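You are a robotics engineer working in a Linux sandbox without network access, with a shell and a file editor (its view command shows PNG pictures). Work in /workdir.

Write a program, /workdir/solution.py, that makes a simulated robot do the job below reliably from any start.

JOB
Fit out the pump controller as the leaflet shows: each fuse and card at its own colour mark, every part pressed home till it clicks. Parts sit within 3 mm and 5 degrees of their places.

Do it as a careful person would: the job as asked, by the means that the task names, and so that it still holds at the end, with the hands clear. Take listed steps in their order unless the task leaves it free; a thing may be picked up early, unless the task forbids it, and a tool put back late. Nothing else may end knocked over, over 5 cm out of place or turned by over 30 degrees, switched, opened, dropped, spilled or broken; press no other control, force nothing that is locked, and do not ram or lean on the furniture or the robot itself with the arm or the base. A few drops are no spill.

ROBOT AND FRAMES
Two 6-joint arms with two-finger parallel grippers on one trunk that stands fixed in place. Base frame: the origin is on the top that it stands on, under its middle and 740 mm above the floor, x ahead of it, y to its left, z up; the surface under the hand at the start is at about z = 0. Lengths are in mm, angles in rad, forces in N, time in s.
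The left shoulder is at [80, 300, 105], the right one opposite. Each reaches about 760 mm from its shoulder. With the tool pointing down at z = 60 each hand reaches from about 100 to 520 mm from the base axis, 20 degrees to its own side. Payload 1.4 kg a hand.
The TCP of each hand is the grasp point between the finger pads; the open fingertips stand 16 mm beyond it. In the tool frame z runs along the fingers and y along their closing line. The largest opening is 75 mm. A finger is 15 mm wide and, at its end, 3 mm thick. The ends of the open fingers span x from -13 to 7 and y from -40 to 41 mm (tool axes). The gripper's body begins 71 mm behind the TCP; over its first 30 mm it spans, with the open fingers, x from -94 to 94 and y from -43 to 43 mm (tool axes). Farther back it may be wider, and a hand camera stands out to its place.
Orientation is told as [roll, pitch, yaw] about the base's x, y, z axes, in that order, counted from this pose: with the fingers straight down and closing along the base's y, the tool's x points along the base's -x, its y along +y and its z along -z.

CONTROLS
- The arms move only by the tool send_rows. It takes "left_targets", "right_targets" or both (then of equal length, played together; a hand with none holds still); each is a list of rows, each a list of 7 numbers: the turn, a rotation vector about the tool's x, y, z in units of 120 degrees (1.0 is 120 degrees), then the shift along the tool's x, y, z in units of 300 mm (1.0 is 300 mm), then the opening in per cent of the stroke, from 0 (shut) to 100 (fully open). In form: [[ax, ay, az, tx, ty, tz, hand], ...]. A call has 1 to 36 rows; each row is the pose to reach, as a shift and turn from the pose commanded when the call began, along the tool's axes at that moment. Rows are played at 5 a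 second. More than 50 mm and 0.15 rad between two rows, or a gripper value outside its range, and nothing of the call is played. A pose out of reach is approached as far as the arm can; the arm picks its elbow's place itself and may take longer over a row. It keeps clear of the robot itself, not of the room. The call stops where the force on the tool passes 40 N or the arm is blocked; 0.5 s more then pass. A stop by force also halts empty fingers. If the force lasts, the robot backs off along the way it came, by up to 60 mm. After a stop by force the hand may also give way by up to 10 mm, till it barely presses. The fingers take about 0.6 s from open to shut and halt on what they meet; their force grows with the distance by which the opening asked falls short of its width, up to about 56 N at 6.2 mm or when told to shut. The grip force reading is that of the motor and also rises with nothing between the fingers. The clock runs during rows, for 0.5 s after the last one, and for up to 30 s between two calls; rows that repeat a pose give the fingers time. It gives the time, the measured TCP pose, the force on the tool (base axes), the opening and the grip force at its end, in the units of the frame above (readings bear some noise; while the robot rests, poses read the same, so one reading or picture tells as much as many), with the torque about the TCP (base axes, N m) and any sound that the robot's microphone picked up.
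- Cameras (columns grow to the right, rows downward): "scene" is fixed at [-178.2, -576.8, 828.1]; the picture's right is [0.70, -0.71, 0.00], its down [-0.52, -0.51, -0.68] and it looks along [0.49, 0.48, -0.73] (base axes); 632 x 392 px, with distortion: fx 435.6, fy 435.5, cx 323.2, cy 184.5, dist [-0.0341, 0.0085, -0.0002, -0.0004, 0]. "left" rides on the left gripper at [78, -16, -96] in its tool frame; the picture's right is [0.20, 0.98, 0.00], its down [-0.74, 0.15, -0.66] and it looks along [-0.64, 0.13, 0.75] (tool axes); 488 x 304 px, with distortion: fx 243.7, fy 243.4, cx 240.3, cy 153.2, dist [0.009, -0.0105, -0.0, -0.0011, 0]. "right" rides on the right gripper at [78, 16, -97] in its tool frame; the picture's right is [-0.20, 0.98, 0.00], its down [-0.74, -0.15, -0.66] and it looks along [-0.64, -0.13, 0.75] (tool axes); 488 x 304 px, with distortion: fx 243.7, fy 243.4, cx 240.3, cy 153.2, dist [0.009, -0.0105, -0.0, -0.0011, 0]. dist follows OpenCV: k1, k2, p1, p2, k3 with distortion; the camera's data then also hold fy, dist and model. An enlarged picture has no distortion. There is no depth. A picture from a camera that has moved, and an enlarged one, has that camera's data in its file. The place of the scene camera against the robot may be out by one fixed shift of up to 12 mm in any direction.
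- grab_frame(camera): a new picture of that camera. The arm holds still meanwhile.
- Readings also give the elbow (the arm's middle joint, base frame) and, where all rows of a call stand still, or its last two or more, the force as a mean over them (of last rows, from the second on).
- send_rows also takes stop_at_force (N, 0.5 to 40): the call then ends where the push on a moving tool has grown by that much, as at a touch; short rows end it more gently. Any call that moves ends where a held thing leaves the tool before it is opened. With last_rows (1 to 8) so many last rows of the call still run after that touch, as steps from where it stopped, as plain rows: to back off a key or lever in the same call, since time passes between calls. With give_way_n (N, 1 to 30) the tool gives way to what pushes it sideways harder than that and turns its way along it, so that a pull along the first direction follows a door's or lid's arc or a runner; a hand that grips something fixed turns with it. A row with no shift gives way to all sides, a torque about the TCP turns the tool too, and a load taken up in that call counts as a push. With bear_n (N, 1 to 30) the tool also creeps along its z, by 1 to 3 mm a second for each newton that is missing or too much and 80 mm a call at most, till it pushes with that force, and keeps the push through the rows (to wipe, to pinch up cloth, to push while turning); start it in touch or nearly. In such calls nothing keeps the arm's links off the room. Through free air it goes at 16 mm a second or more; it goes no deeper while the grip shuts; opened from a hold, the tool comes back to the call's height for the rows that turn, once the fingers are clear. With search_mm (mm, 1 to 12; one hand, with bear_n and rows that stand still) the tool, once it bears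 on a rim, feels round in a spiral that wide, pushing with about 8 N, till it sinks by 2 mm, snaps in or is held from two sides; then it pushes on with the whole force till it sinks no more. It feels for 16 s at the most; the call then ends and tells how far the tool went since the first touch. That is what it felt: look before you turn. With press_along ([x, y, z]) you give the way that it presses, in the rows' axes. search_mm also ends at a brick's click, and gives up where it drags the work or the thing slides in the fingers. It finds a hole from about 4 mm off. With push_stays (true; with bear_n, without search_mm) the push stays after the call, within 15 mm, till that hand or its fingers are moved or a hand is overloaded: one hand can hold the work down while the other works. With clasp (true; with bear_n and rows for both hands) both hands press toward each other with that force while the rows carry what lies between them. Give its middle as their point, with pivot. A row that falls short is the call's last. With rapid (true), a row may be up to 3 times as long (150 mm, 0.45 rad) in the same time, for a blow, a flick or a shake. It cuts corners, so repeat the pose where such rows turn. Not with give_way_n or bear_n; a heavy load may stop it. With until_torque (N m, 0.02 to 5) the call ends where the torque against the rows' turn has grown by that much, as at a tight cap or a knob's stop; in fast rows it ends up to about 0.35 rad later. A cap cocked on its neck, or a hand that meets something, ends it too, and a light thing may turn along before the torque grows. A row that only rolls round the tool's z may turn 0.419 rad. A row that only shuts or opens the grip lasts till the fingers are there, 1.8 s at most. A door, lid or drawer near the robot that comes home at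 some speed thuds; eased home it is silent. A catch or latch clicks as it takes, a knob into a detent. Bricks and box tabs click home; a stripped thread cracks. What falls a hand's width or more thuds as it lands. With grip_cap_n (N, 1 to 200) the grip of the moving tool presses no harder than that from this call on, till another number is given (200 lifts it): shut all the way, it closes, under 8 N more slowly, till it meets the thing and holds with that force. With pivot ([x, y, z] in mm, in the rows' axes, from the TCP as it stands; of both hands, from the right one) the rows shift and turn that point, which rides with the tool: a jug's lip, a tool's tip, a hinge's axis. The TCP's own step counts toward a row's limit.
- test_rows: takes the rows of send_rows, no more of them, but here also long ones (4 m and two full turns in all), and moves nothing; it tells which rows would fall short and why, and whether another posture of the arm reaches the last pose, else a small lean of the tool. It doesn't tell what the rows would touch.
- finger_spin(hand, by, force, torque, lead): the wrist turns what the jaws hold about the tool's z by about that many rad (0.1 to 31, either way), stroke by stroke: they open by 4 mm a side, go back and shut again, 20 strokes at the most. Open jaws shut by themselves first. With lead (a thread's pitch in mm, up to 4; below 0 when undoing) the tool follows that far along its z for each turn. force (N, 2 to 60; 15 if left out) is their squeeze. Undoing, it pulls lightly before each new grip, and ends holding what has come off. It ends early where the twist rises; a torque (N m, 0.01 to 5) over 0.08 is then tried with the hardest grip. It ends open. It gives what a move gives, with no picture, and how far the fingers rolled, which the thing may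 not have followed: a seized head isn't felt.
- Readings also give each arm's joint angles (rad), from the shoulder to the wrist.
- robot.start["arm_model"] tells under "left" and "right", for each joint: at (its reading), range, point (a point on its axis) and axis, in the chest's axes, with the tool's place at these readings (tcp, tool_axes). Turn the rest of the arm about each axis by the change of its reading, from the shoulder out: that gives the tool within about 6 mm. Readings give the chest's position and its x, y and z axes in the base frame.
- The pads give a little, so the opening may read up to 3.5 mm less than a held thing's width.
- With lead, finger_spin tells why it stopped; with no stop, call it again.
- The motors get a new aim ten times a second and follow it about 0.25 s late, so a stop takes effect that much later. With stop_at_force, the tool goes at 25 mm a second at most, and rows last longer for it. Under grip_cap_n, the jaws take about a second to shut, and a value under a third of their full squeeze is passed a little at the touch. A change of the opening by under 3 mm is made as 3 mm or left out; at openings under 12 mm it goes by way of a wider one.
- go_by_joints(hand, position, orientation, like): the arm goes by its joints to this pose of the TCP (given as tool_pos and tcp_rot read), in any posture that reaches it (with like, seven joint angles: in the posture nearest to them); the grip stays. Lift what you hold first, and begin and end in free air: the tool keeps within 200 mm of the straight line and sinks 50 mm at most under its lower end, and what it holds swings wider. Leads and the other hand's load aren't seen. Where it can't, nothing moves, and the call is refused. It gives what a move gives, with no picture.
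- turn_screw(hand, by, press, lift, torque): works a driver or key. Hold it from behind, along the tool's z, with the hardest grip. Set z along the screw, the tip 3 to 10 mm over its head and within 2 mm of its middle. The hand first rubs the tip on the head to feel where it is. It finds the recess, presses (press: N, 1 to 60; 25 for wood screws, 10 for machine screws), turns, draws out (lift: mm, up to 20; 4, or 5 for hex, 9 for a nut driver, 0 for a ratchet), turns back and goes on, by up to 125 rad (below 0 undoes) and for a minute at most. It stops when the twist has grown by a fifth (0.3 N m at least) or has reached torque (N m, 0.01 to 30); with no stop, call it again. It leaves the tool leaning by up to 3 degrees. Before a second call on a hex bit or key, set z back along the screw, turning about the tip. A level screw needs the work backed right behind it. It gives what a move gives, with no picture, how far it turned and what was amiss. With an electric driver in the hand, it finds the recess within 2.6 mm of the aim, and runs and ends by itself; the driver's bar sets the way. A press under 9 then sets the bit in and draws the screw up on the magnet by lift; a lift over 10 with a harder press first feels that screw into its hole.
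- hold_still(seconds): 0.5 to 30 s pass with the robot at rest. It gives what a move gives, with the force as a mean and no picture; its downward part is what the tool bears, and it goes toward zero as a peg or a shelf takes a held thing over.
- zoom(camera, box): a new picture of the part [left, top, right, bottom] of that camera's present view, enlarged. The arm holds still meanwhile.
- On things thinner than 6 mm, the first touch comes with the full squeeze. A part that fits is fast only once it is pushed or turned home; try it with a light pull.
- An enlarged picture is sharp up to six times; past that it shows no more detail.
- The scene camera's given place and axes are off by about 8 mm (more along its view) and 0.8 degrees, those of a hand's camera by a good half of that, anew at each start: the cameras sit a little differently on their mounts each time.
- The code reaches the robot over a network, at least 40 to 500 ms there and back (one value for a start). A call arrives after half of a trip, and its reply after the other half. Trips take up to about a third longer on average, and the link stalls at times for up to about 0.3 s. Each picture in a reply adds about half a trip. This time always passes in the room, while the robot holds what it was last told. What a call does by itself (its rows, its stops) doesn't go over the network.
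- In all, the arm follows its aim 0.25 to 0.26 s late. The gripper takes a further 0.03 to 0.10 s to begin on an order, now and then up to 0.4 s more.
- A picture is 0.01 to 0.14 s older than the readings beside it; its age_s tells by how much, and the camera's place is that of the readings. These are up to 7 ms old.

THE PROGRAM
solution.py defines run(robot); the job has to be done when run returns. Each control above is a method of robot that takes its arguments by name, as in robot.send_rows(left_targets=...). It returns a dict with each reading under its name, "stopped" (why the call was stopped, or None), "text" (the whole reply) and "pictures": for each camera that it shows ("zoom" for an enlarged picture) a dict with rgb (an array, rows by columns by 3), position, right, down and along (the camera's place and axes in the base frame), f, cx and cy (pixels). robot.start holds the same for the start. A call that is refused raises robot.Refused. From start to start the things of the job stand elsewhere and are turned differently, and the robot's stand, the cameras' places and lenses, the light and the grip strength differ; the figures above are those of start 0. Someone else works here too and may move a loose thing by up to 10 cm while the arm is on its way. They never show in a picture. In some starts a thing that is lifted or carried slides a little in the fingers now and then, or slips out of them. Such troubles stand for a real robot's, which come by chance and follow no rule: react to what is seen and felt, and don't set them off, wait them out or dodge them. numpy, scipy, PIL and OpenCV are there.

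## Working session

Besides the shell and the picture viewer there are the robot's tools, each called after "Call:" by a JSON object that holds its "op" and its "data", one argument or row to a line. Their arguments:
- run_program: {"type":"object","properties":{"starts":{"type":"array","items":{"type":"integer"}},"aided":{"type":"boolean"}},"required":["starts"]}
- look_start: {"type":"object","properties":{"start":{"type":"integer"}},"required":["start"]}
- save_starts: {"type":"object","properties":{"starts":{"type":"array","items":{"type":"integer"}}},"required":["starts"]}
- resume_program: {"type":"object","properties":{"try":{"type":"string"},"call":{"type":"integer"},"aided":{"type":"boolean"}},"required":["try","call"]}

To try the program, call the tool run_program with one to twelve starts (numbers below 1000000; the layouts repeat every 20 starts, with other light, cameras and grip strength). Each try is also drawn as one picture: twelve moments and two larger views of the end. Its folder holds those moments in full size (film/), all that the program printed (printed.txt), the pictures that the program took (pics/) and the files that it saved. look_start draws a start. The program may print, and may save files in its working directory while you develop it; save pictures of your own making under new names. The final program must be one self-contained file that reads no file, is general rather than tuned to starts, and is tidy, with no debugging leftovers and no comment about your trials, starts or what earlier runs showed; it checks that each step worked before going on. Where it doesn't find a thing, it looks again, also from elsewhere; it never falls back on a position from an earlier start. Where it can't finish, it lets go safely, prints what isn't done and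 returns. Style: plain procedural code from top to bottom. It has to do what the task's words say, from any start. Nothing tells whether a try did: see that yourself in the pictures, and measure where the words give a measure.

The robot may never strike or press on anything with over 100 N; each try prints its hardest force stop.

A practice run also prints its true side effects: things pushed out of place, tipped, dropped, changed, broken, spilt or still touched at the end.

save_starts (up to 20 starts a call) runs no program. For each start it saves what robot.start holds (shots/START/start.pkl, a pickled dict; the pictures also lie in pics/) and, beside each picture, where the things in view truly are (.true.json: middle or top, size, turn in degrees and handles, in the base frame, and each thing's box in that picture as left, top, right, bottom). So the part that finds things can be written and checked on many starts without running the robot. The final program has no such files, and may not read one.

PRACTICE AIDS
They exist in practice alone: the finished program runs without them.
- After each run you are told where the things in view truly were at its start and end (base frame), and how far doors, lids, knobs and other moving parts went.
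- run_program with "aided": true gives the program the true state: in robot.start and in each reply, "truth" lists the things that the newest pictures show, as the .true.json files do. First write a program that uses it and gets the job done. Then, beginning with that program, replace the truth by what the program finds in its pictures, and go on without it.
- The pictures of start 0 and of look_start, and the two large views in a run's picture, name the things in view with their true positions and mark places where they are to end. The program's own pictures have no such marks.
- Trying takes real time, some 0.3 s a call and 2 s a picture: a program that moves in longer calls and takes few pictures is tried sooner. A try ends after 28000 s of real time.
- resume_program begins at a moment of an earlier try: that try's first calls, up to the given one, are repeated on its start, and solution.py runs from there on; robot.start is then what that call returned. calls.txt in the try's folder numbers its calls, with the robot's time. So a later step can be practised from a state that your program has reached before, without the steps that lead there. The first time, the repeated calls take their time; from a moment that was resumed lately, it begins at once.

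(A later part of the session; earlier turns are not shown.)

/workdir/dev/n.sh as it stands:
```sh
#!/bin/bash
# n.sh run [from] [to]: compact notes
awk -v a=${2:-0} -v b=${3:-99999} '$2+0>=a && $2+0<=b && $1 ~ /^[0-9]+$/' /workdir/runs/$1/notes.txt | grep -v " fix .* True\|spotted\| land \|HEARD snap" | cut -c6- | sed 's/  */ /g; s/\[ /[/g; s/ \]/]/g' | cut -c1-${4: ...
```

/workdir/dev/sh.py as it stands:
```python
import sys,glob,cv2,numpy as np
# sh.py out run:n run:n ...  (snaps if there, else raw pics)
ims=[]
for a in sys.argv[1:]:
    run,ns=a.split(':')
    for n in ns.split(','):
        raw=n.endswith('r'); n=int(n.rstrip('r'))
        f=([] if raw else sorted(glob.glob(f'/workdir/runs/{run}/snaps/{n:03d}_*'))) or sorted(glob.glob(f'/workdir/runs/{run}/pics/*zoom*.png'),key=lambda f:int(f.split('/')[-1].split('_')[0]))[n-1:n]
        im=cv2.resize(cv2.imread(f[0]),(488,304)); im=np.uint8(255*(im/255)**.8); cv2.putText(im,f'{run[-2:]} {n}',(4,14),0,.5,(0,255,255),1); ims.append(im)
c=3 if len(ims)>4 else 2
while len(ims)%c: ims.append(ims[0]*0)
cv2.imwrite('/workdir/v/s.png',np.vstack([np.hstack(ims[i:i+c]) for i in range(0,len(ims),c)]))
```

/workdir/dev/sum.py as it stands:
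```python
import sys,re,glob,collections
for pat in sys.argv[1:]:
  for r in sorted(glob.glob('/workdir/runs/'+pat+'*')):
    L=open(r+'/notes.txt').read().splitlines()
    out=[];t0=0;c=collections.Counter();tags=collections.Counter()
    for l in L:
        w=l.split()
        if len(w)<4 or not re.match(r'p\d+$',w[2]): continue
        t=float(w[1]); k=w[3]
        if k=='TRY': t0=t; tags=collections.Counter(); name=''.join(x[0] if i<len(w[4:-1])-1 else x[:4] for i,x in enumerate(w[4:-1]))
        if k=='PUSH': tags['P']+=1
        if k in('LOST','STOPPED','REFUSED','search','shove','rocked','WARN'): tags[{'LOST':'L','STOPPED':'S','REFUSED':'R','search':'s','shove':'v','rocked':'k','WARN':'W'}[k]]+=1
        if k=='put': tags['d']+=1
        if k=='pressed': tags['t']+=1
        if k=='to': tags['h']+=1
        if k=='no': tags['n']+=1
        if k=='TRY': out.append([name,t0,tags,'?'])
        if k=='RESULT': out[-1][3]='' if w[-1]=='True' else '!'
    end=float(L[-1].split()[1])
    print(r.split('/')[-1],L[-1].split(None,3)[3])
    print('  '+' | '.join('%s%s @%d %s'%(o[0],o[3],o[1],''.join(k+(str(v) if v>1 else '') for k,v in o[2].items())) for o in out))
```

Call:
{"op": "run_program", "data": {
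  "starts": [60,61,62,64,65,66,68,69],
  "aided": true
}}

```text
start 60: the program ran to its end; ended at 641 s after 334 calls; force stops 0; side effects: ctl fuse green is still touched; picture: runs/022_start60/film.png
truly, at the start (base frame, mm): converter module middle [414.0, 306.0, 18.0], turned -90.0 degrees; wireless module middle [191.0, 338.0, 8.0], turned -109.0 degrees; processor module middle [478.0, 197.0, 17.0], turned 114.0 degrees; finned cooler middle [264.0, 321.0, 19.0], turned -26.0 degrees; red blade fuse middle [302.0, -351.0, 11.0], turned 149.0 degrees; yellow blade fuse middle [328.0, -273.0, 11.0], turned -149.0 degrees; blue blade fuse middle [340.0, -499.0, 3.0], turned 14.0 degrees; green blade fuse middle [231.0, -302.0, 11.0], turned -62.0 degrees; terminal plug middle [173.0, -206.0, 7.0], turned -61.0 degrees; terminal plug middle [192.0, -439.0, 7.0], turned -166.0 degrees; terminal plug middle [232.0, -476.0, 7.0], turned 9.0 degrees; terminal plug middle [239.0, -390.0, 15.0], turned 2.0 degrees; cube relay middle [462.0, -44.0, 21.0], turned -114.0 degrees; cube relay middle [467.0, -291.0, 21.0], turned 122.0 degrees; cube relay middle [369.0, -270.0, 21.0], turned -110.0 degrees; cube relay middle [395.0, -408.0, 29.0], turned -90.0 degrees
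truly, at the end (base frame, mm): converter module middle [414.0, 306.0, 18.0], turned -90.0 degrees; wireless module middle [280.0, -18.0, 32.0], turned -90.0 degrees; processor module middle [478.0, 197.0, 17.0], turned 114.0 degrees; finned cooler middle [264.0, 321.0, 19.0], turned -26.0 degrees; red blade fuse middle [302.0, -351.0, 11.0], turned 149.0 degrees; yellow blade fuse middle [328.0, -273.0, 11.0], turned -149.0 degrees; blue blade fuse middle [340.0, -499.0, 3.0], turned 14.0 degrees; green blade fuse middle [332.0, -171.0, 41.0], turned 90.0 degrees; terminal plug middle [173.0, -206.0, 7.0], turned -61.0 degrees; terminal plug middle [192.0, -439.0, 7.0], turned -166.0 degrees; terminal plug middle [232.0, -476.0, 7.0], turned 9.0 degrees; terminal plug middle [239.0, -390.0, 15.0], turned 2.0 degrees; cube relay middle [462.0, -44.0, 21.0], turned -114.0 degrees; cube relay middle [468.0, -291.0, 21.0], turned 123.0 degrees; cube relay middle [369.0, -270.0, 21.0], turned -110.0 degrees; cube relay middle [395.0, -408.0, 29.0], turned -90.0 degrees

start 61: the program ran to its end; ended at 644 s after 301 calls; force stops 0; side effects: ctl relay is still touched; picture: runs/022_start61/film.png
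truly, at the start (base frame, mm): converter module middle [406.0, 418.0, 18.0], turned 123.0 degrees; wireless module middle [279.0, 395.0, 17.0], turned 140.0 degrees; processor module middle [522.0, 337.0, 17.0], turned -175.0 degrees; finned cooler middle [136.0, 421.0, 11.0], turned 1.0 degrees; red blade fuse middle [325.0, -254.0, 20.0], turned -90.0 degrees; yellow blade fuse middle [361.0, -134.0, 11.0], turned -35.0 degrees; blue blade fuse middle [280.0, -273.0, 11.0], turned 47.0 degrees; green blade fuse middle [347.0, -189.0, 11.0], turned -78.0 degrees; terminal plug middle [189.0, -169.0, 7.0], turned 139.0 degrees; terminal plug middle [277.0, -373.0, 7.0], turned -103.0 degrees; terminal plug middle [178.0, -357.0, 7.0], turned 28.0 degrees; terminal plug middle [332.0, -368.0, 7.0], turned -61.0 degrees; cube relay middle [475.0, -162.0, 21.0], turned 111.0 degrees; cube relay middle [395.0, -198.0, 29.0], turned -90.0 degrees; cube relay middle [480.0, -216.0, 21.0], turned 149.0 degrees; cube relay middle [395.0, -308.0, 29.0], turned -90.0 degrees
truly, at the end (base frame, mm): converter module middle [406.0, 418.0, 18.0], turned 123.0 degrees; wireless module middle [279.0, 396.0, 17.0], turned 140.0 degrees; processor module middle [522.0, 337.0, 17.0], turned -175.0 degrees; finned cooler middle [136.0, 421.0, 11.0], turned 1.0 degrees; red blade fuse middle [325.0, -254.0, 20.0], turned -90.0 degrees; blue blade fuse middle [280.0, -273.0, 11.0], turned 47.0 degrees; terminal plug middle [189.0, -169.0, 7.0], turned 139.0 degrees; terminal plug middle [277.0, -373.0, 7.0], turned -103.0 degrees; terminal plug middle [178.0, -357.0, 7.0], turned 28.0 degrees; terminal plug middle [332.0, -368.0, 7.0], turned -61.0 degrees; cube relay middle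 [210.0, 13.0, 130.0], turned -62.0 degrees; cube relay middle [384.0, 0.0, 42.0], turned -90.0 degrees; cube relay middle [384.0, -36.0, 42.0], turned -90.0 degrees; cube relay middle [384.0, 36.0, 42.0], turned -90.0 degrees; red output card middle [396.0, 148.0, 46.0], turned -90.0 degrees; yellow input card middle [439.0, 310.0, 12.0], turned 130.0 degrees

start 62: the program ran to its end; ended at 641 s after 349 calls; force stops 0; side effects: none; picture: runs/022_start62/film.png
truly, at the start (base frame, mm): converter module middle [515.0, 401.0, 18.0], turned -30.0 degrees; processor module middle [442.0, 448.0, 20.0], turned 180.0 degrees; finned cooler middle [113.0, 458.0, 11.0], turned 87.0 degrees; red blade fuse middle [303.0, -150.0, 11.0], turned 180.0 degrees; yellow blade fuse middle [355.0, -64.0, 11.0], turned 29.0 degrees; green blade fuse middle [352.0, -106.0, 11.0], turned -45.0 degrees; terminal plug middle [172.0, -60.0, 7.0], turned 73.0 degrees; terminal plug middle [377.0, -262.0, 7.0], turned -45.0 degrees; terminal plug middle [182.0, -194.0, 7.0], turned -40.0 degrees; terminal plug middle [239.0, -83.0, 15.0], turned -89.0 degrees; cube relay middle [491.0, 137.0, 21.0], turned -153.0 degrees; cube relay middle [444.0, -75.0, 21.0], turned 145.0 degrees; cube relay middle [442.0, -145.0, 21.0], turned 136.0 degrees; cube relay middle [489.0, -131.0, 21.0], turned 103.0 degrees; red output card middle [331.0, 372.0, 32.0], turned -90.0 degrees; white sensor card middle [206.0, 331.0, 11.0], turned -70.0 degrees
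truly, at the end (base frame, mm): converter module middle [514.0, 401.0, 18.0], turned -30.0 degrees; wireless module middle [219.0, 515.0, 16.0], turned 75.0 degrees; processor module middle [441.0, 448.0, 22.0], turned -180.0 degrees; finned cooler middle [113.0, 458.0, 11.0], turned 87.0 degrees; red blade fuse middle [332.0, 136.0, 33.0], turned 90.0 degrees; yellow blade fuse middle [354.0, -64.0, 11.0], turned 30.0 degrees; blue blade fuse middle [332.0, 65.0, 33.0], turned -90.0 degrees; green blade fuse middle [352.0, -106.0, 11.0], turned -45.0 degrees; terminal plug middle [172.0, -60.0, 7.0], turned 73.0 degrees; terminal plug middle [377.0, -262.0, 7.0], turned -45.0 degrees; terminal plug middle [182.0, -194.0, 7.0], turned -40.0 degrees; terminal plug middle [239.0, -83.0, 15.0], turned -89.0 degrees; cube relay middle [490.0, 137.0, 21.0], turned -153.0 degrees; cube relay middle [384.0, 136.0, 42.0], turned -89.0 degrees; cube relay middle [442.0, -145.0, 21.0], turned 136.0 degrees; cube relay middle [489.0, -131.0, 21.0], turned 106.0 degrees
Not fitted: wireless, converter, processor, cooler, yellow fuse, green fuse, plug, plug, plug, plug, relay, relay, relay, red card, white card, yellow card

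start 64: the program ran to its end; ended at 641 s after 337 calls; force stops 0; side effects: ctl plug is still touched; picture: runs/022_start64/film.png
truly, at the start (base frame, mm): converter module middle [369.0, 115.0, 18.0], turned 177.0 degrees; wireless module middle [294.0, 54.0, 16.0], turned -157.0 degrees; processor module middle [467.0, -1.0, 17.0], turned 170.0 degrees; finned cooler middle [134.0, 84.0, 11.0], turned -76.0 degrees; red blade fuse middle [308.0, -585.0, 11.0], turned -80.0 degrees; yellow blade fuse middle [341.0, -468.0, 11.0], turned 52.0 degrees; blue blade fuse middle [352.0, -612.0, 11.0], turned -45.0 degrees; green blade fuse middle [284.0, -503.0, 11.0], turned 178.0 degrees; terminal plug middle [209.0, -397.0, 15.0], turned 30.0 degrees; terminal plug middle [391.0, -656.0, 7.0], turned 102.0 degrees; terminal plug middle [253.0, -691.0, 7.0], turned 64.0 degrees; terminal plug middle [349.0, -544.0, 15.0], turned -90.0 degrees; cube relay middle [504.0, -412.0, 21.0], turned 111.0 degrees; cube relay middle [487.0, -513.0, 21.0], turned 156.0 degrees; cube relay middle [395.0, -554.0, 29.0], turned -90.0 degrees; cube relay middle [425.0, -509.0, 21.0], turned 138.0 degrees
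truly, at the end (base frame, mm): converter module middle [369.0, 115.0, 18.0], turned 177.0 degrees; wireless module middle [294.0, 54.0, 16.0], turned -157.0 degrees; finned cooler middle [134.0, 84.0, 11.0], turned -76.0 degrees; red blade fuse middle [308.0, -585.0, 11.0], turned -80.0 degrees; yellow blade fuse middle [341.0, -468.0, 11.0], turned 52.0 degrees; blue blade fuse middle [352.0, -612.0, 11.0], turned -46.0 degrees; terminal plug middle [203.0, 1.0, 205.0], turned 159.0 degrees; terminal plug middle [391.0, -656.0, 7.0], turned 102.0 degrees; terminal plug middle [253.0, -691.0, 7.0], turned 64.0 degrees; terminal plug middle [349.0, -544.0, 15.0], turned -90.0 degrees; cube relay middle [504.0, -412.0, 21.0], turned 117.0 degrees; cube relay middle [487.0, -513.0, 21.0], turned 157.0 degrees; cube relay middle [395.0, -554.0, 29.0], turned -90.0 degrees; cube relay middle [425.0, -509.0, 21.0], turned 140.0 degrees; red output card middle [331.0, -28.0, 32.0], turned -90.0 degrees; white sensor card middle [61.0, -124.0, 4.0], turned -3.0 degrees

start 65: the program ran to its end; ended at 551 s after 283 calls; force stops 0; side effects: none; picture: runs/022_start65/film.png
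truly, at the start (base frame, mm): converter module middle [468.0, 350.0, 19.0], turned -139.0 degrees; wireless module middle [176.0, 302.0, 8.0], turned -122.0 degrees; processor module middle [437.0, 230.0, 17.0], turned -91.0 degrees; finned cooler middle [213.0, 395.0, 14.0], turned -99.0 degrees; red blade fuse middle [319.0, -277.0, 11.0], turned 81.0 degrees; yellow blade fuse middle [365.0, -209.0, 11.0], turned -120.0 degrees; green blade fuse middle [280.0, -240.0, 11.0], turned 170.0 degrees; terminal plug middle [165.0, -215.0, 7.0], turned 129.0 degrees; terminal plug middle [198.0, -231.0, 11.0], turned -176.0 degrees; terminal plug middle [219.0, -297.0, 15.0], turned 169.0 degrees; cube relay middle [502.0, -77.0, 21.0], turned 154.0 degrees; cube relay middle [449.0, -297.0, 21.0], turned 126.0 degrees; cube relay middle [459.0, -230.0, 21.0], turned -164.0 degrees; cube relay middle [395.0, -358.0, 29.0], turned -90.0 degrees; red output card middle [331.0, 222.0, 32.0], turned -90.0 degrees; white sensor card middle [257.0, 264.0, 17.0], turned 174.0 degrees
truly, at the end (base frame, mm): converter module middle [468.0, 350.0, 19.0], turned -139.0 degrees; wireless module middle [177.0, 301.0, 8.0], turned -122.0 degrees; processor module middle [437.0, 230.0, 17.0], turned -91.0 degrees; finned cooler middle [213.0, 395.0, 14.0], turned -99.0 degrees; red blade fuse middle [319.0, -277.0, 11.0], turned 81.0 degrees; yellow blade fuse middle [365.0, -209.0, 11.0], turned -120.0 degrees; blue blade fuse middle [298.0, -476.0, 3.0], turned -134.0 degrees; green blade fuse middle [280.0, -240.0, 11.0], turned 170.0 degrees; terminal plug middle [165.0, -215.0, 7.0], turned 129.0 degrees; terminal plug middle [213.0, -436.0, 7.0], turned -35.0 degrees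; terminal plug middle [198.0, -227.0, 10.0], turned -175.0 degrees; terminal plug middle [219.0, -297.0, 15.0], turned 169.0 degrees; cube relay middle [502.0, -77.0, 21.0], turned 153.0 degrees; cube relay middle [384.0, -50.0, 43.0], turned -90.0 degrees; cube relay middle [459.0, -230.0, 21.0], turned -165.0 degrees; cube relay middle [384.0, -14.0, 42.0], turned -90.0 degrees
Not fitted: wireless, converter, processor, cooler, red fuse, yellow fuse, blue fuse, green fuse, plug, plug, plug, plug, relay, relay, white card, yellow card

start 66: the program ran to its end; ended at 641 s after 315 calls; force stops 0; side effects: ctl converter is still touched; picture: runs/022_start66/film.png
truly, at the start (base frame, mm): converter module middle [429.0, 334.0, 21.0], turned 166.0 degrees; processor module middle [352.0, 410.0, 18.0], turned 136.0 degrees; finned cooler middle [191.0, 352.0, 11.0], turned 91.0 degrees; red blade fuse middle [347.0, -233.0, 11.0], turned -40.0 degrees; yellow blade fuse middle [352.0, -148.0, 11.0], turned 22.0 degrees; green blade fuse middle [313.0, -176.0, 11.0], turned 106.0 degrees; terminal plug middle [168.0, -98.0, 7.0], turned 128.0 degrees; terminal plug middle [182.0, -255.0, 7.0], turned -140.0 degrees; terminal plug middle [170.0, -188.0, 7.0], turned 3.0 degrees; terminal plug middle [376.0, -398.0, 7.0], turned -37.0 degrees; cube relay middle [499.0, 149.0, 21.0], turned 117.0 degrees; cube relay middle [488.0, -216.0, 21.0], turned -137.0 degrees; cube relay middle [441.0, -175.0, 21.0], turned 144.0 degrees; cube relay middle [433.0, -313.0, 21.0], turned 154.0 degrees; red output card middle [331.0, 272.0, 32.0], turned -90.0 degrees; white sensor card middle [233.0, 275.0, 12.0], turned -79.0 degrees
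truly, at the end (base frame, mm): converter module middle [384.0, 80.0, 40.0], turned -89.0 degrees; wireless module middle [212.0, 441.0, 11.0], turned 156.0 degrees; processor module middle [280.0, 148.0, 33.0], turned -90.0 degrees; finned cooler middle [280.0, 146.0, 46.0], turned 90.0 degrees; red blade fuse middle [347.0, -233.0, 11.0], turned -41.0 degrees; blue blade fuse middle [242.0, -393.0, 3.0], turned 113.0 degrees; terminal plug middle [168.0, -98.0, 7.0], turned 128.0 degrees; terminal plug middle [170.0, -188.0, 7.0], turned 3.0 degrees; terminal plug middle [376.0, -398.0, 7.0], turned -37.0 degrees; cube relay middle [499.0, 149.0, 21.0], turned 125.0 degrees; cube relay middle [488.0, -216.0, 21.0], turned -137.0 degrees; cube relay middle [441.0, -174.0, 21.0], turned 144.0 degrees; cube relay middle [433.0, -313.0, 21.0], turned 155.0 degrees; red output card middle [331.0, 272.0, 32.0], turned -90.0 degrees; white sensor card middle [233.0, 275.0, 12.0], turned -79.0 degrees; yellow input card middle [397.0, 272.0, 32.0], turned -90.0 degrees

start 68: the program ran to its end; ended at 641 s after 296 calls; force stops 0; side effects: ctl relay is still touched; picture: runs/022_start68/film.png
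truly, at the start (base frame, mm): converter module middle [479.0, 263.0, 18.0], turned -74.0 degrees; wireless module middle [205.0, 289.0, 11.0], turned 24.0 degrees; processor module middle [483.0, 210.0, 17.0], turned -177.0 degrees; finned cooler middle [321.0, 272.0, 20.0], turned -90.0 degrees; red blade fuse middle [343.0, -411.0, 11.0], turned -89.0 degrees; yellow blade fuse middle [345.0, -244.0, 11.0], turned -36.0 degrees; blue blade fuse middle [379.0, -504.0, 3.0], turned 48.0 degrees; green blade fuse middle [235.0, -363.0, 11.0], turned 119.0 degrees; terminal plug middle [301.0, -238.0, 15.0], turned 28.0 degrees; terminal plug middle [179.0, -402.0, 7.0], turned -103.0 degrees; terminal plug middle [174.0, -357.0, 7.0], turned 103.0 degrees; terminal plug middle [172.0, -306.0, 7.0], turned 124.0 degrees; cube relay middle [395.0, -298.0, 29.0], turned -90.0 degrees; cube relay middle [444.0, -328.0, 21.0], turned -132.0 degrees; cube relay middle [452.0, -278.0, 21.0], turned 173.0 degrees; red output card middle [327.0, 220.0, 17.0], turned -175.0 degrees
truly, at the end (base frame, mm): converter module middle [479.0, 263.0, 18.0], turned -74.0 degrees; wireless module middle [205.0, 289.0, 11.0], turned 24.0 degrees; processor module middle [483.0, 210.0, 17.0], turned -177.0 degrees; finned cooler middle [321.0, 272.0, 20.0], turned -90.0 degrees; red blade fuse middle [343.0, -411.0, 11.0], turned -89.0 degrees; yellow blade fuse middle [345.0, -244.0, 11.0], turned -36.0 degrees; blue blade fuse middle [379.0, -504.0, 3.0], turned 48.0 degrees; green blade fuse middle [235.0, -363.0, 11.0], turned 119.0 degrees; terminal plug middle [301.0, -238.0, 15.0], turned 28.0 degrees; terminal plug middle [179.0, -402.0, 7.0], turned -103.0 degrees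; terminal plug middle [174.0, -357.0, 7.0], turned 103.0 degrees; terminal plug middle [172.0, -306.0, 7.0], turned 124.0 degrees; cube relay middle [384.0, -100.0, 42.0], turned -89.0 degrees; cube relay middle [384.0, -64.0, 42.0], turned -90.0 degrees; cube relay middle [220.0, 52.0, 105.0], turned -45.0 degrees; red output card middle [396.0, 48.0, 46.0], turned -90.0 degrees

start 69: the program ran to its end; ended at 593 s after 349 calls; force stops 0; side effects: none; picture: runs/022_start69/film.png
truly, at the start (base frame, mm): converter module middle [500.0, 244.0, 18.0], turned 98.0 degrees; wireless module middle [264.0, 256.0, 16.0], turned 8.0 degrees; processor module middle [362.0, 287.0, 13.0], turned 166.0 degrees; finned cooler middle [188.0, 285.0, 9.0], turned 124.0 degrees; blue blade fuse middle [285.0, -398.0, 11.0], turned 51.0 degrees; terminal plug middle [181.0, -229.0, 7.0], turned 149.0 degrees; terminal plug middle [222.0, -425.0, 15.0], turned -41.0 degrees; terminal plug middle [229.0, -329.0, 15.0], turned 25.0 degrees; terminal plug middle [187.0, -506.0, 7.0], turned 28.0 degrees; cube relay middle [473.0, -280.0, 21.0], turned -145.0 degrees; cube relay middle [395.0, -348.0, 29.0], turned -90.0 degrees; cube relay middle [470.0, -356.0, 21.0], turned -173.0 degrees; cube relay middle [460.0, -462.0, 21.0], turned -134.0 degrees; red output card middle [361.0, 154.0, 12.0], turned 86.0 degrees; white sensor card middle [311.0, 134.0, 17.0], turned 91.0 degrees; yellow input card middle [446.0, 154.0, 12.0], turned -22.0 degrees
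truly, at the end (base frame, mm): converter module middle [500.0, 244.0, 18.0], turned 98.0 degrees; wireless module middle [264.0, 256.0, 16.0], turned 8.0 degrees; processor module middle [280.0, -2.0, 33.0], turned -90.0 degrees; finned cooler middle [188.0, 285.0, 9.0], turned 124.0 degrees; red blade fuse middle [293.0, -367.0, 11.0], turned -37.0 degrees; yellow blade fuse middle [325.0, -292.0, 20.0], turned -90.0 degrees; blue blade fuse middle [285.0, -398.0, 11.0], turned 51.0 degrees; green blade fuse middle [282.0, -334.0, 11.0], turned 136.0 degrees; terminal plug middle [222.0, -425.0, 15.0], turned -41.0 degrees; terminal plug middle [229.0, -329.0, 15.0], turned 25.0 degrees; terminal plug middle [187.0, -506.0, 7.0], turned 28.0 degrees; cube relay middle [473.0, -280.0, 21.0], turned -145.0 degrees; cube relay middle [384.0, -114.0, 42.0], turned -90.0 degrees; cube relay middle [470.0, -356.0, 21.0], turned -173.0 degrees; cube relay middle [460.0, -462.0, 21.0], turned -135.0 degrees; red output card middle [361.0, 154.0, 12.0], turned 86.0 degrees
Not fitted: wireless, converter, cooler, red fuse, yellow fuse, blue fuse, green fuse, plug, plug, plug, plug, relay, relay, relay, red card, yellow card
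```

```bash
cd /workdir; python dev/sum.py 022; grep -h "PUSH" runs/022*/notes.txt | cut -c6-150 | sed 's/  */ /g'
```

```text
022_start60 cpu 78.65 wall 1114.86 MB 346.41
  wire @180 P2 | gfuse? @309  | gfuse? @327 sh3P5
022_start61 cpu 84.16 wall 1073.47 MB 348.82
  rela @186 P | rcard @291 h2P | rela @415 P | rela @494 hP | rela? @604 
022_start62 cpu 97.73 wall 1063.34 MB 353.99
  rfuse? @155 v | rfuse @207 hP | bfuse? @290 v | bfuse @318 shP | proc! @440 SLk | proc? @468 s | proc! @522 SLk | rela @544 hP
022_start64 cpu 89.32 wall 1080.82 MB 345.95
  proc @159 P3 | gfuse? @332 v | gfuse? @358 v | gfuse @380 nh2P2 | plug! @533 hd | plug? @592 h
022_start65 cpu 87.81 wall 914.65 MB 354.69
  wire? @159 n | wire? @201 s | wire? @275 n | rcard @286 P | rela @369 P | rela @436 hP
022_start66 cpu 91.28 wall 1056.45 MB 347.72
  proc? @168 n | proc @214 h2P2 | cool @385 hP | conv? @517 hP
022_start68 cpu 91.76 wall 1043.69 MB 352.42
  rela @173 P | rcard @279 hP | rela @386 hP | rela? @495 sh2
022_start69 cpu 101.61 wall 1099.55 MB 355.48
  proc @136 h4P3 | cool? @405 n | cool? @418 n | cool? @424 n | wcard @441 hP | rela @530 P
 270.4 p52 PUSH wireless 0 False 5.12 [-0.45 -0.07 -0.06 0.41 0.16 5.12] (0, 0)
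 306.1 p58 PUSH wireless 1 True 0.78 [ 0.13 -0.31 -0.13 -0.54 -0.01 0.78] (0, 0)
 510.3 p90 PUSH green fuse 0 False 7.93 [-0.49 0.37 0.27 -0.91 0.52 7.93] (0, 0)
 535.4 p95 PUSH green fuse 1 False 4.94 [-0.47 -0.33 0.55 0.32 0.13 4.94] (0, 0)
 581.1 p105 PUSH green fuse 2 False 6.87 [-0.56 -0.21 0.05 2.71 -1.19 6.87] (1.1, 0)
 615.2 p113 PUSH green fuse 3 False 6.00 [-0.87 -0.2 0.2 0.6 0.27 6. ] (-1.1, 0)
 641.1 p117 PUSH green fuse 4 False 8.53 [-0.44 -0.29 -0.26 -0.66 0.27 8.53] (0, 1.1)
 288.1 p51 PUSH relay 0 True -0.17 [ 0.45 0.08 -0.34 -0.25 -0.65 -0.17] (0, 0)
 411.9 p69 PUSH red card 0 True -0.32 [-0.05 -0.24 -0.11 -0.18 -0.47 -0.32] (0, 0)
 491.2 p82 PUSH relay 0 True 0.31 [-0.1 -0.27 -0.09 -0.42 -0.48 0.31] (0, 0)
 601.1 p96 PUSH relay 0 True 0.08 [-0.65 0.08 0.5 -0.47 -0.11 0.08] (0, 0)
 287.9 p61 PUSH red fuse 0 True 0.28 [-0.06 0.19 0.04 -0.23 -0.29 0.28] (0, 0)
 437.6 p87 PUSH blue fuse 0 True -0.04 [ 0.47 0.15 0.16 -0.16 -0.04 -0.04] (0, 0)
 634.4 p118 PUSH relay 0 True 0.01 [-0.27 0.27 0.51 -0.41 -0.23 0.01] (0, 0)
 256.9 p52 PUSH processor 0 False 5.83 [-0.03 -0.24 0.19 0.34 0.11 5.83] (0, 0)
 283.6 p57 PUSH processor 1 False 5.29 [ 0.59 0.23 -0.43 0.38 -0.43 5.29] (0, 0)
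 328.8 p66 PUSH processor 2 True 0.35 [ 0.2 -0.24 -0.32 -0.01 -0.68 0.35] (1.1, 0)
 500.3 p91 PUSH green fuse 0 False 5.27 [-0.04 0.5 0.04 -0.36 -0.1 5.27] (0, 0)
 530.1 p95 PUSH green fuse 1 True 0.47 [ 0.27 -0.01 0.05 0.19 1.09 0.47] (0, 0)
 366.6 p71 PUSH red card 0 True -0.66 [ 0.23 -0.41 0.05 0.44 0.07 -0.66] (0, 0)
 433.1 p83 PUSH relay 0 True 0.27 [-0.41 -0.23 0.13 0.15 -0.22 0.27] (0, 0)
 543.8 p103 PUSH relay 0 True -0.82 [ 0.09 -0.08 -0.07 -0.1 0.02 -0.82] (0, 0)
 347.8 p64 PUSH processor 0 False 5.55 [ 0.28 -0.65 0.18 0.31 0.8 5.55] (0, 0)
 381.8 p69 PUSH processor 1 True 0.85 [ 0.25 -0.08 0.17 0.19 0.53 0.85] (0, 0)
 514.5 p86 PUSH cooler 0 True 0.82 [ 0.3 0.16 -0.34 -0.67 0.22 0.82] (0, 0)
 622.1 p104 PUSH converter 0 False 6.08 [-0.05 -0.53 -0.1 0.17 -0.43 6.08] (0, 0)
 275.6 p54 PUSH relay 0 True 0.53 [-0.33 -0.5 0.17 0.3 -1.01 0.53] (0, 0)
 382.5 p68 PUSH red card 0 True 0.15 [ 0.28 -0.38 -0.25 0.88 -0.3 0.15] (0, 0)
 492.2 p82 PUSH relay 0 True 0.20 [-0.49 -0.08 0.31 0.31 -0.67 0.2 ] (0, 0)
 334.4 p69 PUSH processor 0 False 5.20 [-0.49 -0.59 -0.17 0.03 -1.11 5.2 ] (0, 0)
 359.4 p73 PUSH processor 1 False 4.32 [-0.2 -0.09 -0.2 -0.16 0.42 4.32] (0, 0)
 402.3 p84 PUSH processor 2 True 0.73 [-0.26 0.2 0.37 0.05 0.35 0.73] (1.1, 0)
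 527.6 p103 PUSH white card 0 True 0.64 [-0.04 -0.67 -0.1 0.37 -0.83 0.64] (0, 0)
 586.7 p115 PUSH relay 0 True -0.42 [-0.18 0.4 0.07 0.24 -0.27 -0.42] (0, 0)
```

```bash
cd /workdir; cat > dev/st.py <<'E'
import sys,glob,re
for r in sorted(glob.glob('/workdir/runs/'+sys.argv[1]+'*')):
    st=[];land=''
    for l in open(r+'/notes.txt'):
        w=l.split()
        if len(w)<4: continue
        if w[3]=='land': land=re.sub(r'\s+',' ',l.split('land')[1].strip())[2:]; st=[]
        if w[3]=='aimed': f=float(re.search(r'\[(.*?)\]',l)[1].split(',')[2]) if 'None' not in l else 0
        if w[3]=='HEARD': st.append('*')
        if w[3]=='stage': st.append('%s:%.1f(%d)'%(w[4],float(w[5]),f))
        if w[3] in('PUSH','pressed') and (len(sys.argv)<3 or re.search(sys.argv[2],l)): print(r[-2:],w[1][:-2],re.sub(r'(True|False).*',r'\1',l.split(w[3])[1].strip()),land,' '.join(st))
        if w[3] in('PUSH','pressed'): st=[]
E
python dev/st.py 022
```

```text
60 270 wireless 0 False [0.11 0.04 1.45] 0.18 0:7.0(4) 4:6.5(7) 9:5.1(10)
60 306 wireless 1 True [0.09 0.04 1.05] 0.11 0:6.7(2) 4:6.0(6) 9:5.0(10) 14:4.2(15) * 19:1.6(19)
60 510 green fuse 0 False [-0.05 -0.04 1.44] 0.07 0:8.2(1) 4:8.5(6) 9:7.2(10)
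60 535 green fuse 1 False [0.05 0.5 0.49] 0.50 0:6.9(0) 4:6.5(5) 9:5.6(8)
60 581 green fuse 2 False [0.94 1.26 0.16] 1.59 0:6.9(1) 4:7.5(4) 9:7.8(12)
60 615 green fuse 3 False [-0.33 -0.59 0.92] 0.69 0:7.1(2) 4:7.3(5) 9:6.6(9)
60 641 green fuse 4 False [ 0.05 -0.1 0.56] 0.12 0:7.3(2) 4:6.7(4) 9:6.6(9)
61 288 relay 0 True [ 0.12 -0.42 1.22] 0.52 0:10.2(2) 4:7.1(3) 9:4.8(9) 14:3.6(13) * 19:-0.3(18)
61 411 red card 0 True [ 0.44 -0.34 0.67] 0.60 0:6.1(5) 4:5.8(6) 9:4.0(9) * 14:-0.2(13)
61 491 relay 0 True [-0.53 -0.23 -0.07] 0.60 0:10.4(3) 4:9.8(4) 9:5.2(7) 14:3.8(14) * 19:-0.3(17)
61 601 relay 0 True [ 0.03 -0.44 1.52] 0.52 0:9.5(1) 4:7.5(2) 9:5.5(7) 14:4.4(9) * 19:0.7(17)
62 287 red fuse 0 True [ 0.18 -0.2 0.78] 0.27 0:6.5(3) 4:5.3(6) 9:5.0(11) * 14:-0.1(14)
62 437 blue fuse 0 True [0.11 0.41 1.21] 0.44 0:6.3(3) 4:5.7(5) 9:4.8(10) 14:3.0(14) * 19:-0.6(19)
62 634 relay 0 True [ 0.01 0.23 -0.22] 0.33 0:8.2(2) 4:6.7(6) 9:4.6(9) 14:3.5(13) * 19:-0.4(17)
64 256 processor 0 False [0.08 0.49 1.49] 0.51 0:6.4(4) 4:6.4(8) 9:6.0(12)
64 283 processor 1 False [-0.1 0.42 1.15] 0.45 0:6.2(4) 4:6.1(7) 9:5.6(12)
64 328 processor 2 True [-1.32 -0.49 -0.32] 1.44 0:5.9(5) 4:5.1(9) 9:4.0(13) * 14:0.7(17)
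64 500 green fuse 0 False [ 0.22 -0.27 0.81] 0.35 0:6.3(3) 4:5.5(7) 9:5.4(10)
64 530 green fuse 1 True [ 0.28 -0.06 0.92] 0.30 0:6.6(3) 4:6.1(8) 9:4.6(12) * 14:0.9(15)
65 366 red card 0 True [0.81 0.15 0.11] 0.83 0:5.7(3) 4:5.3(7) 9:3.5(9) * 14:-0.6(12)
65 433 relay 0 True [-0.01 -0.09 -0.73] 0.09 0:8.5(2) 4:6.7(6) 9:4.4(7) 14:3.3(13) * 19:-0.6(18)
65 543 relay 0 True [-0.68 -0.26 -0.74] 0.75 0:8.9(1) 4:6.8(3) 9:4.7(7) 14:3.6(13) * 19:-0.2(15)
66 347 processor 0 False [0.05 0.84 0.49] 0.84 0:6.2(6) 4:5.6(8) 9:5.1(13)
66 381 processor 1 True [-0.05 -0.45 0.83] 0.55 0:6.6(3) 4:5.4(8) 9:4.3(13) * 14:0.6(14)
66 514 cooler 0 True [-0.03 0.19 0.59] 0.19 0:4.8(0) 4:2.2(5) 9:2.0(9) 14:2.2(14) * 19:1.4(19)
66 622 converter 0 False [ 0.65 -0.57 0.28] 0.87 0:6.8(3) 4:6.8(7) 9:6.3(10)
68 275 relay 0 True [ 0.23 -0.66 -0.72] 0.72 0:8.9(1) 4:7.5(4) 9:5.5(9) 14:4.3(13) * 19:0.1(16)
68 382 red card 0 True [ 0.43 -0.19 1.79] 0.54 0:7.4(1) 4:6.3(4) 9:4.3(11) * 14:0.2(13)
68 492 relay 0 True [ 0.23 -0.44 0.94] 0.50 0:8.6(2) 4:6.9(4) 9:4.9(9) 14:3.6(15) * 19:-0.2(18)
69 334 processor 0 False [ 0.79 -0.33 0.46] 0.86 0:6.7(4) 4:6.4(7) 9:5.3(11)
69 359 processor 1 False [-0.32 0.35 0.87] 0.50 0:6.6(2) 4:5.6(4) 9:5.0(10)
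69 402 processor 2 True [-1.25 0.27 -0.36] 1.39 0:6.1(5) 4:5.8(7) 9:4.5(11) * 14:1.0(15)
69 527 white card 0 True [ 0.59 0.26 -0.03] 0.68 0:7.1(3) 4:6.0(5) 9:3.7(7) * 14:-1.1(13)
69 586 relay 0 True [ 0.32 -0.6 -0.67] 0.72 0:8.2(0) 4:5.9(3) 9:3.5(9) 14:2.2(14) * 19:-1.9(17)
```

```bash
cd /workdir; dev/n.sh 022_start69 400 441 190; echo; dev/n.sh 022_start65 155 286 190; echo; dev/n.sh 022_start62 438 544 190
```

```text
 400.7 p84 aimed [-0.2, -0.5, 5.3] [-0.1 0.06 0.61 0.18 0. -5.82]
 402.3 p84 aimed [-1.1, -0.7, 1.9] [-0.21 0.06 0.64 0.18 -0.03 -5.62]
 402.3 p84 PUSH processor 2 True 0.73 [-0.26 0.2 0.37 0.05 0.35 0.73] (1.1, 0)
 405.2 p85 seated? processor 0.58 1.46 [0.57 -0.46 0.46 0.03 -0.04 0.52]
 405.2 p85 RESULT processor True
 405.2 p85 TRY cooler 1
 408.6 p86 study cooler [-141.61 383.6 11.25] [0.44 -0.13 0.89] [4020.38 3111.1 3015.87] 2.47 0.53 2.47
 413.0 p87 study cooler [-141.92 385.13 9.45] [-0.49 -0. 0.87] [4790.16 2614.49 2481.89] 2.83 0.62 2.86
 413.0 p87 plan cooler 2.41 ('right', 'y', 0.94, 0.9)
 418.9 p87 no way to pick
 418.9 p87 TRY cooler 2
 421.5 p88 study cooler [-142.19 385.11 9.48] [-0.48 -0.01 0.88] [4426.97 2812.41 2666.11] 2.42 0.60 2.42
 424.9 p88 plan cooler 2.85 ('right', 'x', 0.73, 1.4)
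 424.9 p88 no way to pick
 424.9 p88 TRY cooler 3
 428.0 p89 study cooler [-142.16 384.97 9.44] [-0.48 0. 0.88] [4453.53 2804.61 2688.71] 2.46 0.61 2.46
 435.4 p90 study cooler [-142.01 384.99 9.15] [-0.5 0. 0.87] [4871.91 2896.94 2761.44] 2.66 0.62 2.86
 435.4 p90 plan cooler 4.25 ('right', 'y', 0.87, 1.1)

 159.3 p41 TRY wireless 1
 191.6 p42 study wireless [-153.74 302.42 7.19] [0. 0.01 1.] [1852.94 1214.47 852.25] 1.10 0.60 1.10
 201.0 p43 study wireless [-153.58 302.66 6.72] [0. 0.01 1.] [1204.53 880.39 501.53] 0.83 0.44 0.56
 201.0 p43 plan wireless 8.21 ('right', 'x', 0.28, 3.2) ('left', 'y', 0.37, 1.6) ('right', 'x', 0.72, 1.2)
 201.0 p43 no way to pick
 201.0 p43 TRY wireless 2
 207.0 p44 study wireless [-140.59 316.39 15.12] [0.35 -0.92 0.16] [40.88 38.83 25.78] -0.29 0.25 -0.29
 207.0 p44 search wireless 135 [-153.97 302. 8.06]
 245.8 p51 study wireless [-154.31 302.41 7.47] [-0.01 0.01 1.] [1926.98 1191.72 937.51] 1.01 0.62 1.01
 255.2 p52 study wireless [-154.1 302.02 8.19] [0. 0. 1.] [1040.66 671.49 411.05] 1.23 0.61 1.45
 255.2 p52 plan wireless 8.39 ('left', 'x', 0.72, 3.2) ('right', 'y', 0.38, 1.5) ('left', 'x', 0.72, 1.1)
 264.5 p53 before pick 0.59 1.14 [0.3 0.54 0.05 0.18 0.15 -0.23]
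 264.5 p53 pick left 5 11.27 [-0. 0.01 -1.] [-155.99 304.26 27.41]
 270.4 p53 crept [-0.16 0.07 -0.22]
 271.7 p53 shut 23.20 19.80
 275.0 p53 TRY wireless 3
 277.0 p54 study wireless [-153.13 302.17 6.82] [-0.01 0.01 1.] [1969.06 1191.67 906.14] 1.04 0.57 1.04

 440.7 p88 seated? blue fuse 0.61 2.15 [0.44 -0.15 -0.06 -0.03 -0.04 -0.18]
 440.7 p88 RESULT blue fuse True
 440.7 p88 TRY processor 1
 444.5 p89 study processor [110.99 297.91 19.8] [0.01 0.05 1.] [5131.05 4009.16 2927.62] 1.92 0.53 1.92
 448.3 p90 study processor [110.9 297.98 19.66] [-0. 0.03 1.] [5325.94 3887.23 2765.27] 2.19 0.55 2.44
 448.3 p90 plan processor 3.47 ('left', 'x', 0.46, 2.0)
 454.6 p91 before pick 0.63 2.49 [-0.05 0.39 -0.07 0.08 -0.14 0.15]
 454.6 p91 pick left 5 8.30 [0.02 0.01 -1.] [111.23 297.69 41.35]
 461.9 p91 crept [0.76 -0.48 1.47]
 463.2 p91 shut 20.70 22.00
 468.4 p91 STOPPED stopped in row 10 (left hand): the held thing left the tool; the commanded pose is now the measured one
 468.4 p91 LOST processor [111.25 297.02 90.1]
 468.4 p91 rocked 45.27
 468.4 p91 RESULT processor False
 468.4 p91 TRY processor 2
 468.4 p91 search processor 135 [111.69 295.99 70.07]
 501.9 p101 study processor [111.3 298.04 20.7] [-0.01 0. 1.] [6461.92 5212.43 4429.42] 2.38 0.62 2.38
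 505.6 p102 study processor [111.14 298. 20.9] [-0. -0.01 1.] [6244.14 4557.85 2865.76] 2.40 0.61 2.42
 505.6 p102 plan processor 3.52 ('left', 'x', 0.46, 2.0)
 513.2 p103 before pick 0.61 2.48 [-0.09 0.54 0.11 0.06 -0.13 0.22]
 513.2 p103 pick left 5 9.73 [-0.01 0.01 -1.] [112.32 297.63 42.62]
 520.4 p103 crept [-2.1 0.54 -3.88]
 522.3 p103 TRY processor 3
 525.6 p104 study processor [111.31 297.96 20.79] [-0. 0.01 1.] [5849.67 4474.06 4190.36] 2.17 0.55 2.17
 529.5 p105 study processor [111.2 297.95 20.86] [-0. -0.01 1.] [5633.37 4207.28 3644.26] 2.32 0.56 2.48
 529.5 p105 plan processor 3.63 ('left', 'y', 0.46, 2.1)
 534.0 p106 before pick 0.61 2.59 [0.28 -0.27 0.22 0.15 0.03 -0.15]
 534.0 p106 pick left 5 18.18 [-0.01 -0. -1.] [109.74 296.79 42.25]
 539.9 p106 crept [-0.15 0.03 -0.14]
 541.2 p106 shut 36.70 38.00
```

```bash
cd /workdir; dev/n.sh 022_start62 541 546 190; dev/n.sh 018_start42 150 700 150 | grep -A12 "TRY processor" | grep -v "study\|fix" | head -24; python dev/sh.py 022_start62:89r,90r,102r,105r
```

```text
 541.2 p106 shut 36.70 38.00
 544.6 p106 STOPPED stopped in row 4 (left hand): the held thing left the tool; the commanded pose is now the measured one
 544.6 p106 LOST processor [121.51 298.42 77.18]
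 544.6 p106 rocked 30.91
 544.6 p106 RESULT processor False
 544.6 p106 TRY relay 1
 308.6 p67 TRY processor 1
 318.6 p69 plan processor 1.98 ('left', 'x', 0.71, 1.1)
 326.9 p70 before pick 0.54 2.47 [0.27 0.7 0.01 -0.07 0.1 -0.16]
 326.9 p70 pick left 5 6.66 [0.02 0.01 -1.] [111.49 297.71 39.67]
 332.7 p70 crept [0.24 -0.12 1.]
 334.0 p70 shut 20.80 22.00
 339.2 p70 rocked 3.32
 342.5 p70 rocked 5.51
 345.7 p70 rocked 7.95
 349.0 p70 rocked 58.26
 349.0 p71 in hand 0.58 2.41 498 [1.62 9.46 -0.73 0.81 -0.04 4.39] 0.00
--
 632.1 p104 TRY processor 2
 644.9 p106 plan processor 1.92 ('left', 'x', 0.71, 1.1)
 656.0 p107 before pick 0.57 1.45 [0.74 0.61 0.14 -0.33 0.33 -0.34]
 656.0 p107 pick left 5 13.19 [0.01 -0.02 -1.] [-166.85 -124.81 29.46]
 661.8 p107 crept [0.12 -0.82 0.66]
 663.0 p107 shut 21.10 22.00
 664.8 p108 in hand 0.56 1.51 475 [-0.24 0.14 0.66 -0.41 0.22 0.24] -0.30
 664.8 p108 plan processor 0.53 ('left', 'x', 0.88, 0.5)
 672.0 p110 in hand 0.54 1.74 485 [-0.08 -0.24 0.55 -0.15 0.22 0.14] -0.30
 680.0 p111 watcher [0.43 0.75 -0.5] 0.64
 680.0 p112 watched True 0.61 0.66 474 [-0.54 0.25 0.01 0.13 -0.04 0.1]
```

View /workdir/v/s.png

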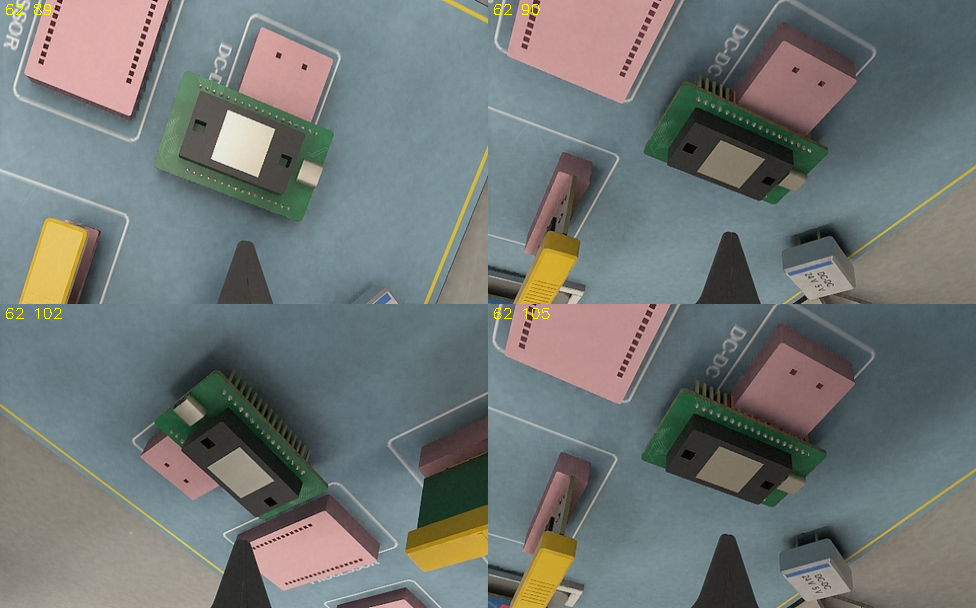

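```bash
cd /workdir; for r in runs/018* runs/022*; do grep -h " crept " $r/notes.txt | python3 -c "
import sys,re,numpy as np
for l in sys.stdin:
    v=np.array(re.search(r'\[(.*)\]',l)[1].split(),float)
    if np.linalg.norm(v)>3.5: print('$r'[-2:],l.split()[1],v,end='; ')
"; done; echo; grep -h " crept " runs/018*/notes.txt | wc -l; for r in runs/018* runs/022*; do grep -h " shut " $r/notes.txt | awk -v r=${r: -2} '{d=$5+0.8-$6; if (d>1.7||d<-1.7) printf "%s@%d:%s/%s ", r,$2,$5,$6}'; done; echo; grep -h "no way\|STOPPED\|LOST\|REFUSED" runs/018*/notes.txt | awk '{print $4,$5,$6,$7, ($4=="STOPPED"? $11" "$12" "$13" "$14:"")}' | sed 's/\[.*//; s/row [0-9]*//' | sort | uniq -c
```

```text
40 2242.2 [3.33 0.63 0.98]; 48 931.9 [-0.99 -0.58 -4.22]; 62 520.4 [-2.1   0.54 -3.88]; 
500
40@202:23.00/19.80 40@233:23.00/19.80 40@264:23.00/19.80 40@333:24.00/19.80 40@385:23.00/19.80 40@521:10.30/8.90 40@598:2.90/1.70 40@622:2.90/1.70 40@650:2.90/1.70 40@679:2.90/1.70 40@706:2.90/1.70 40@730:2.90/1.70 40@761:2.90/1.70 40@786:2.90/1.70 40@813:2.90/1.70 42@205:23.20/19.80 42@366:10.20/8.90 42@391:10.50/8.90 42@418:10.20/8.90 42@443:10.20/8.90 42@470:10.50/8.90 42@498:3.10/1.70 42@527:2.80/1.70 42@559:10.20/8.90 42@586:3.10/1.70 42@610:2.80/1.70 46@218:23.40/19.80 49@235:2.90/1.70 49@261:3.20/1.70 49@288:2.90/1.70 49@314:2.90/1.70 49@705:2.90/1.70 65@271:23.20/19.80 
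      1 LOST plug 
      1 LOST processor 
      1 LOST red card 
      2 STOPPED stopped in it sank and bears
      4 STOPPED stopped in the held thing left
     12 no way to pick 
      7 no way to take 
```

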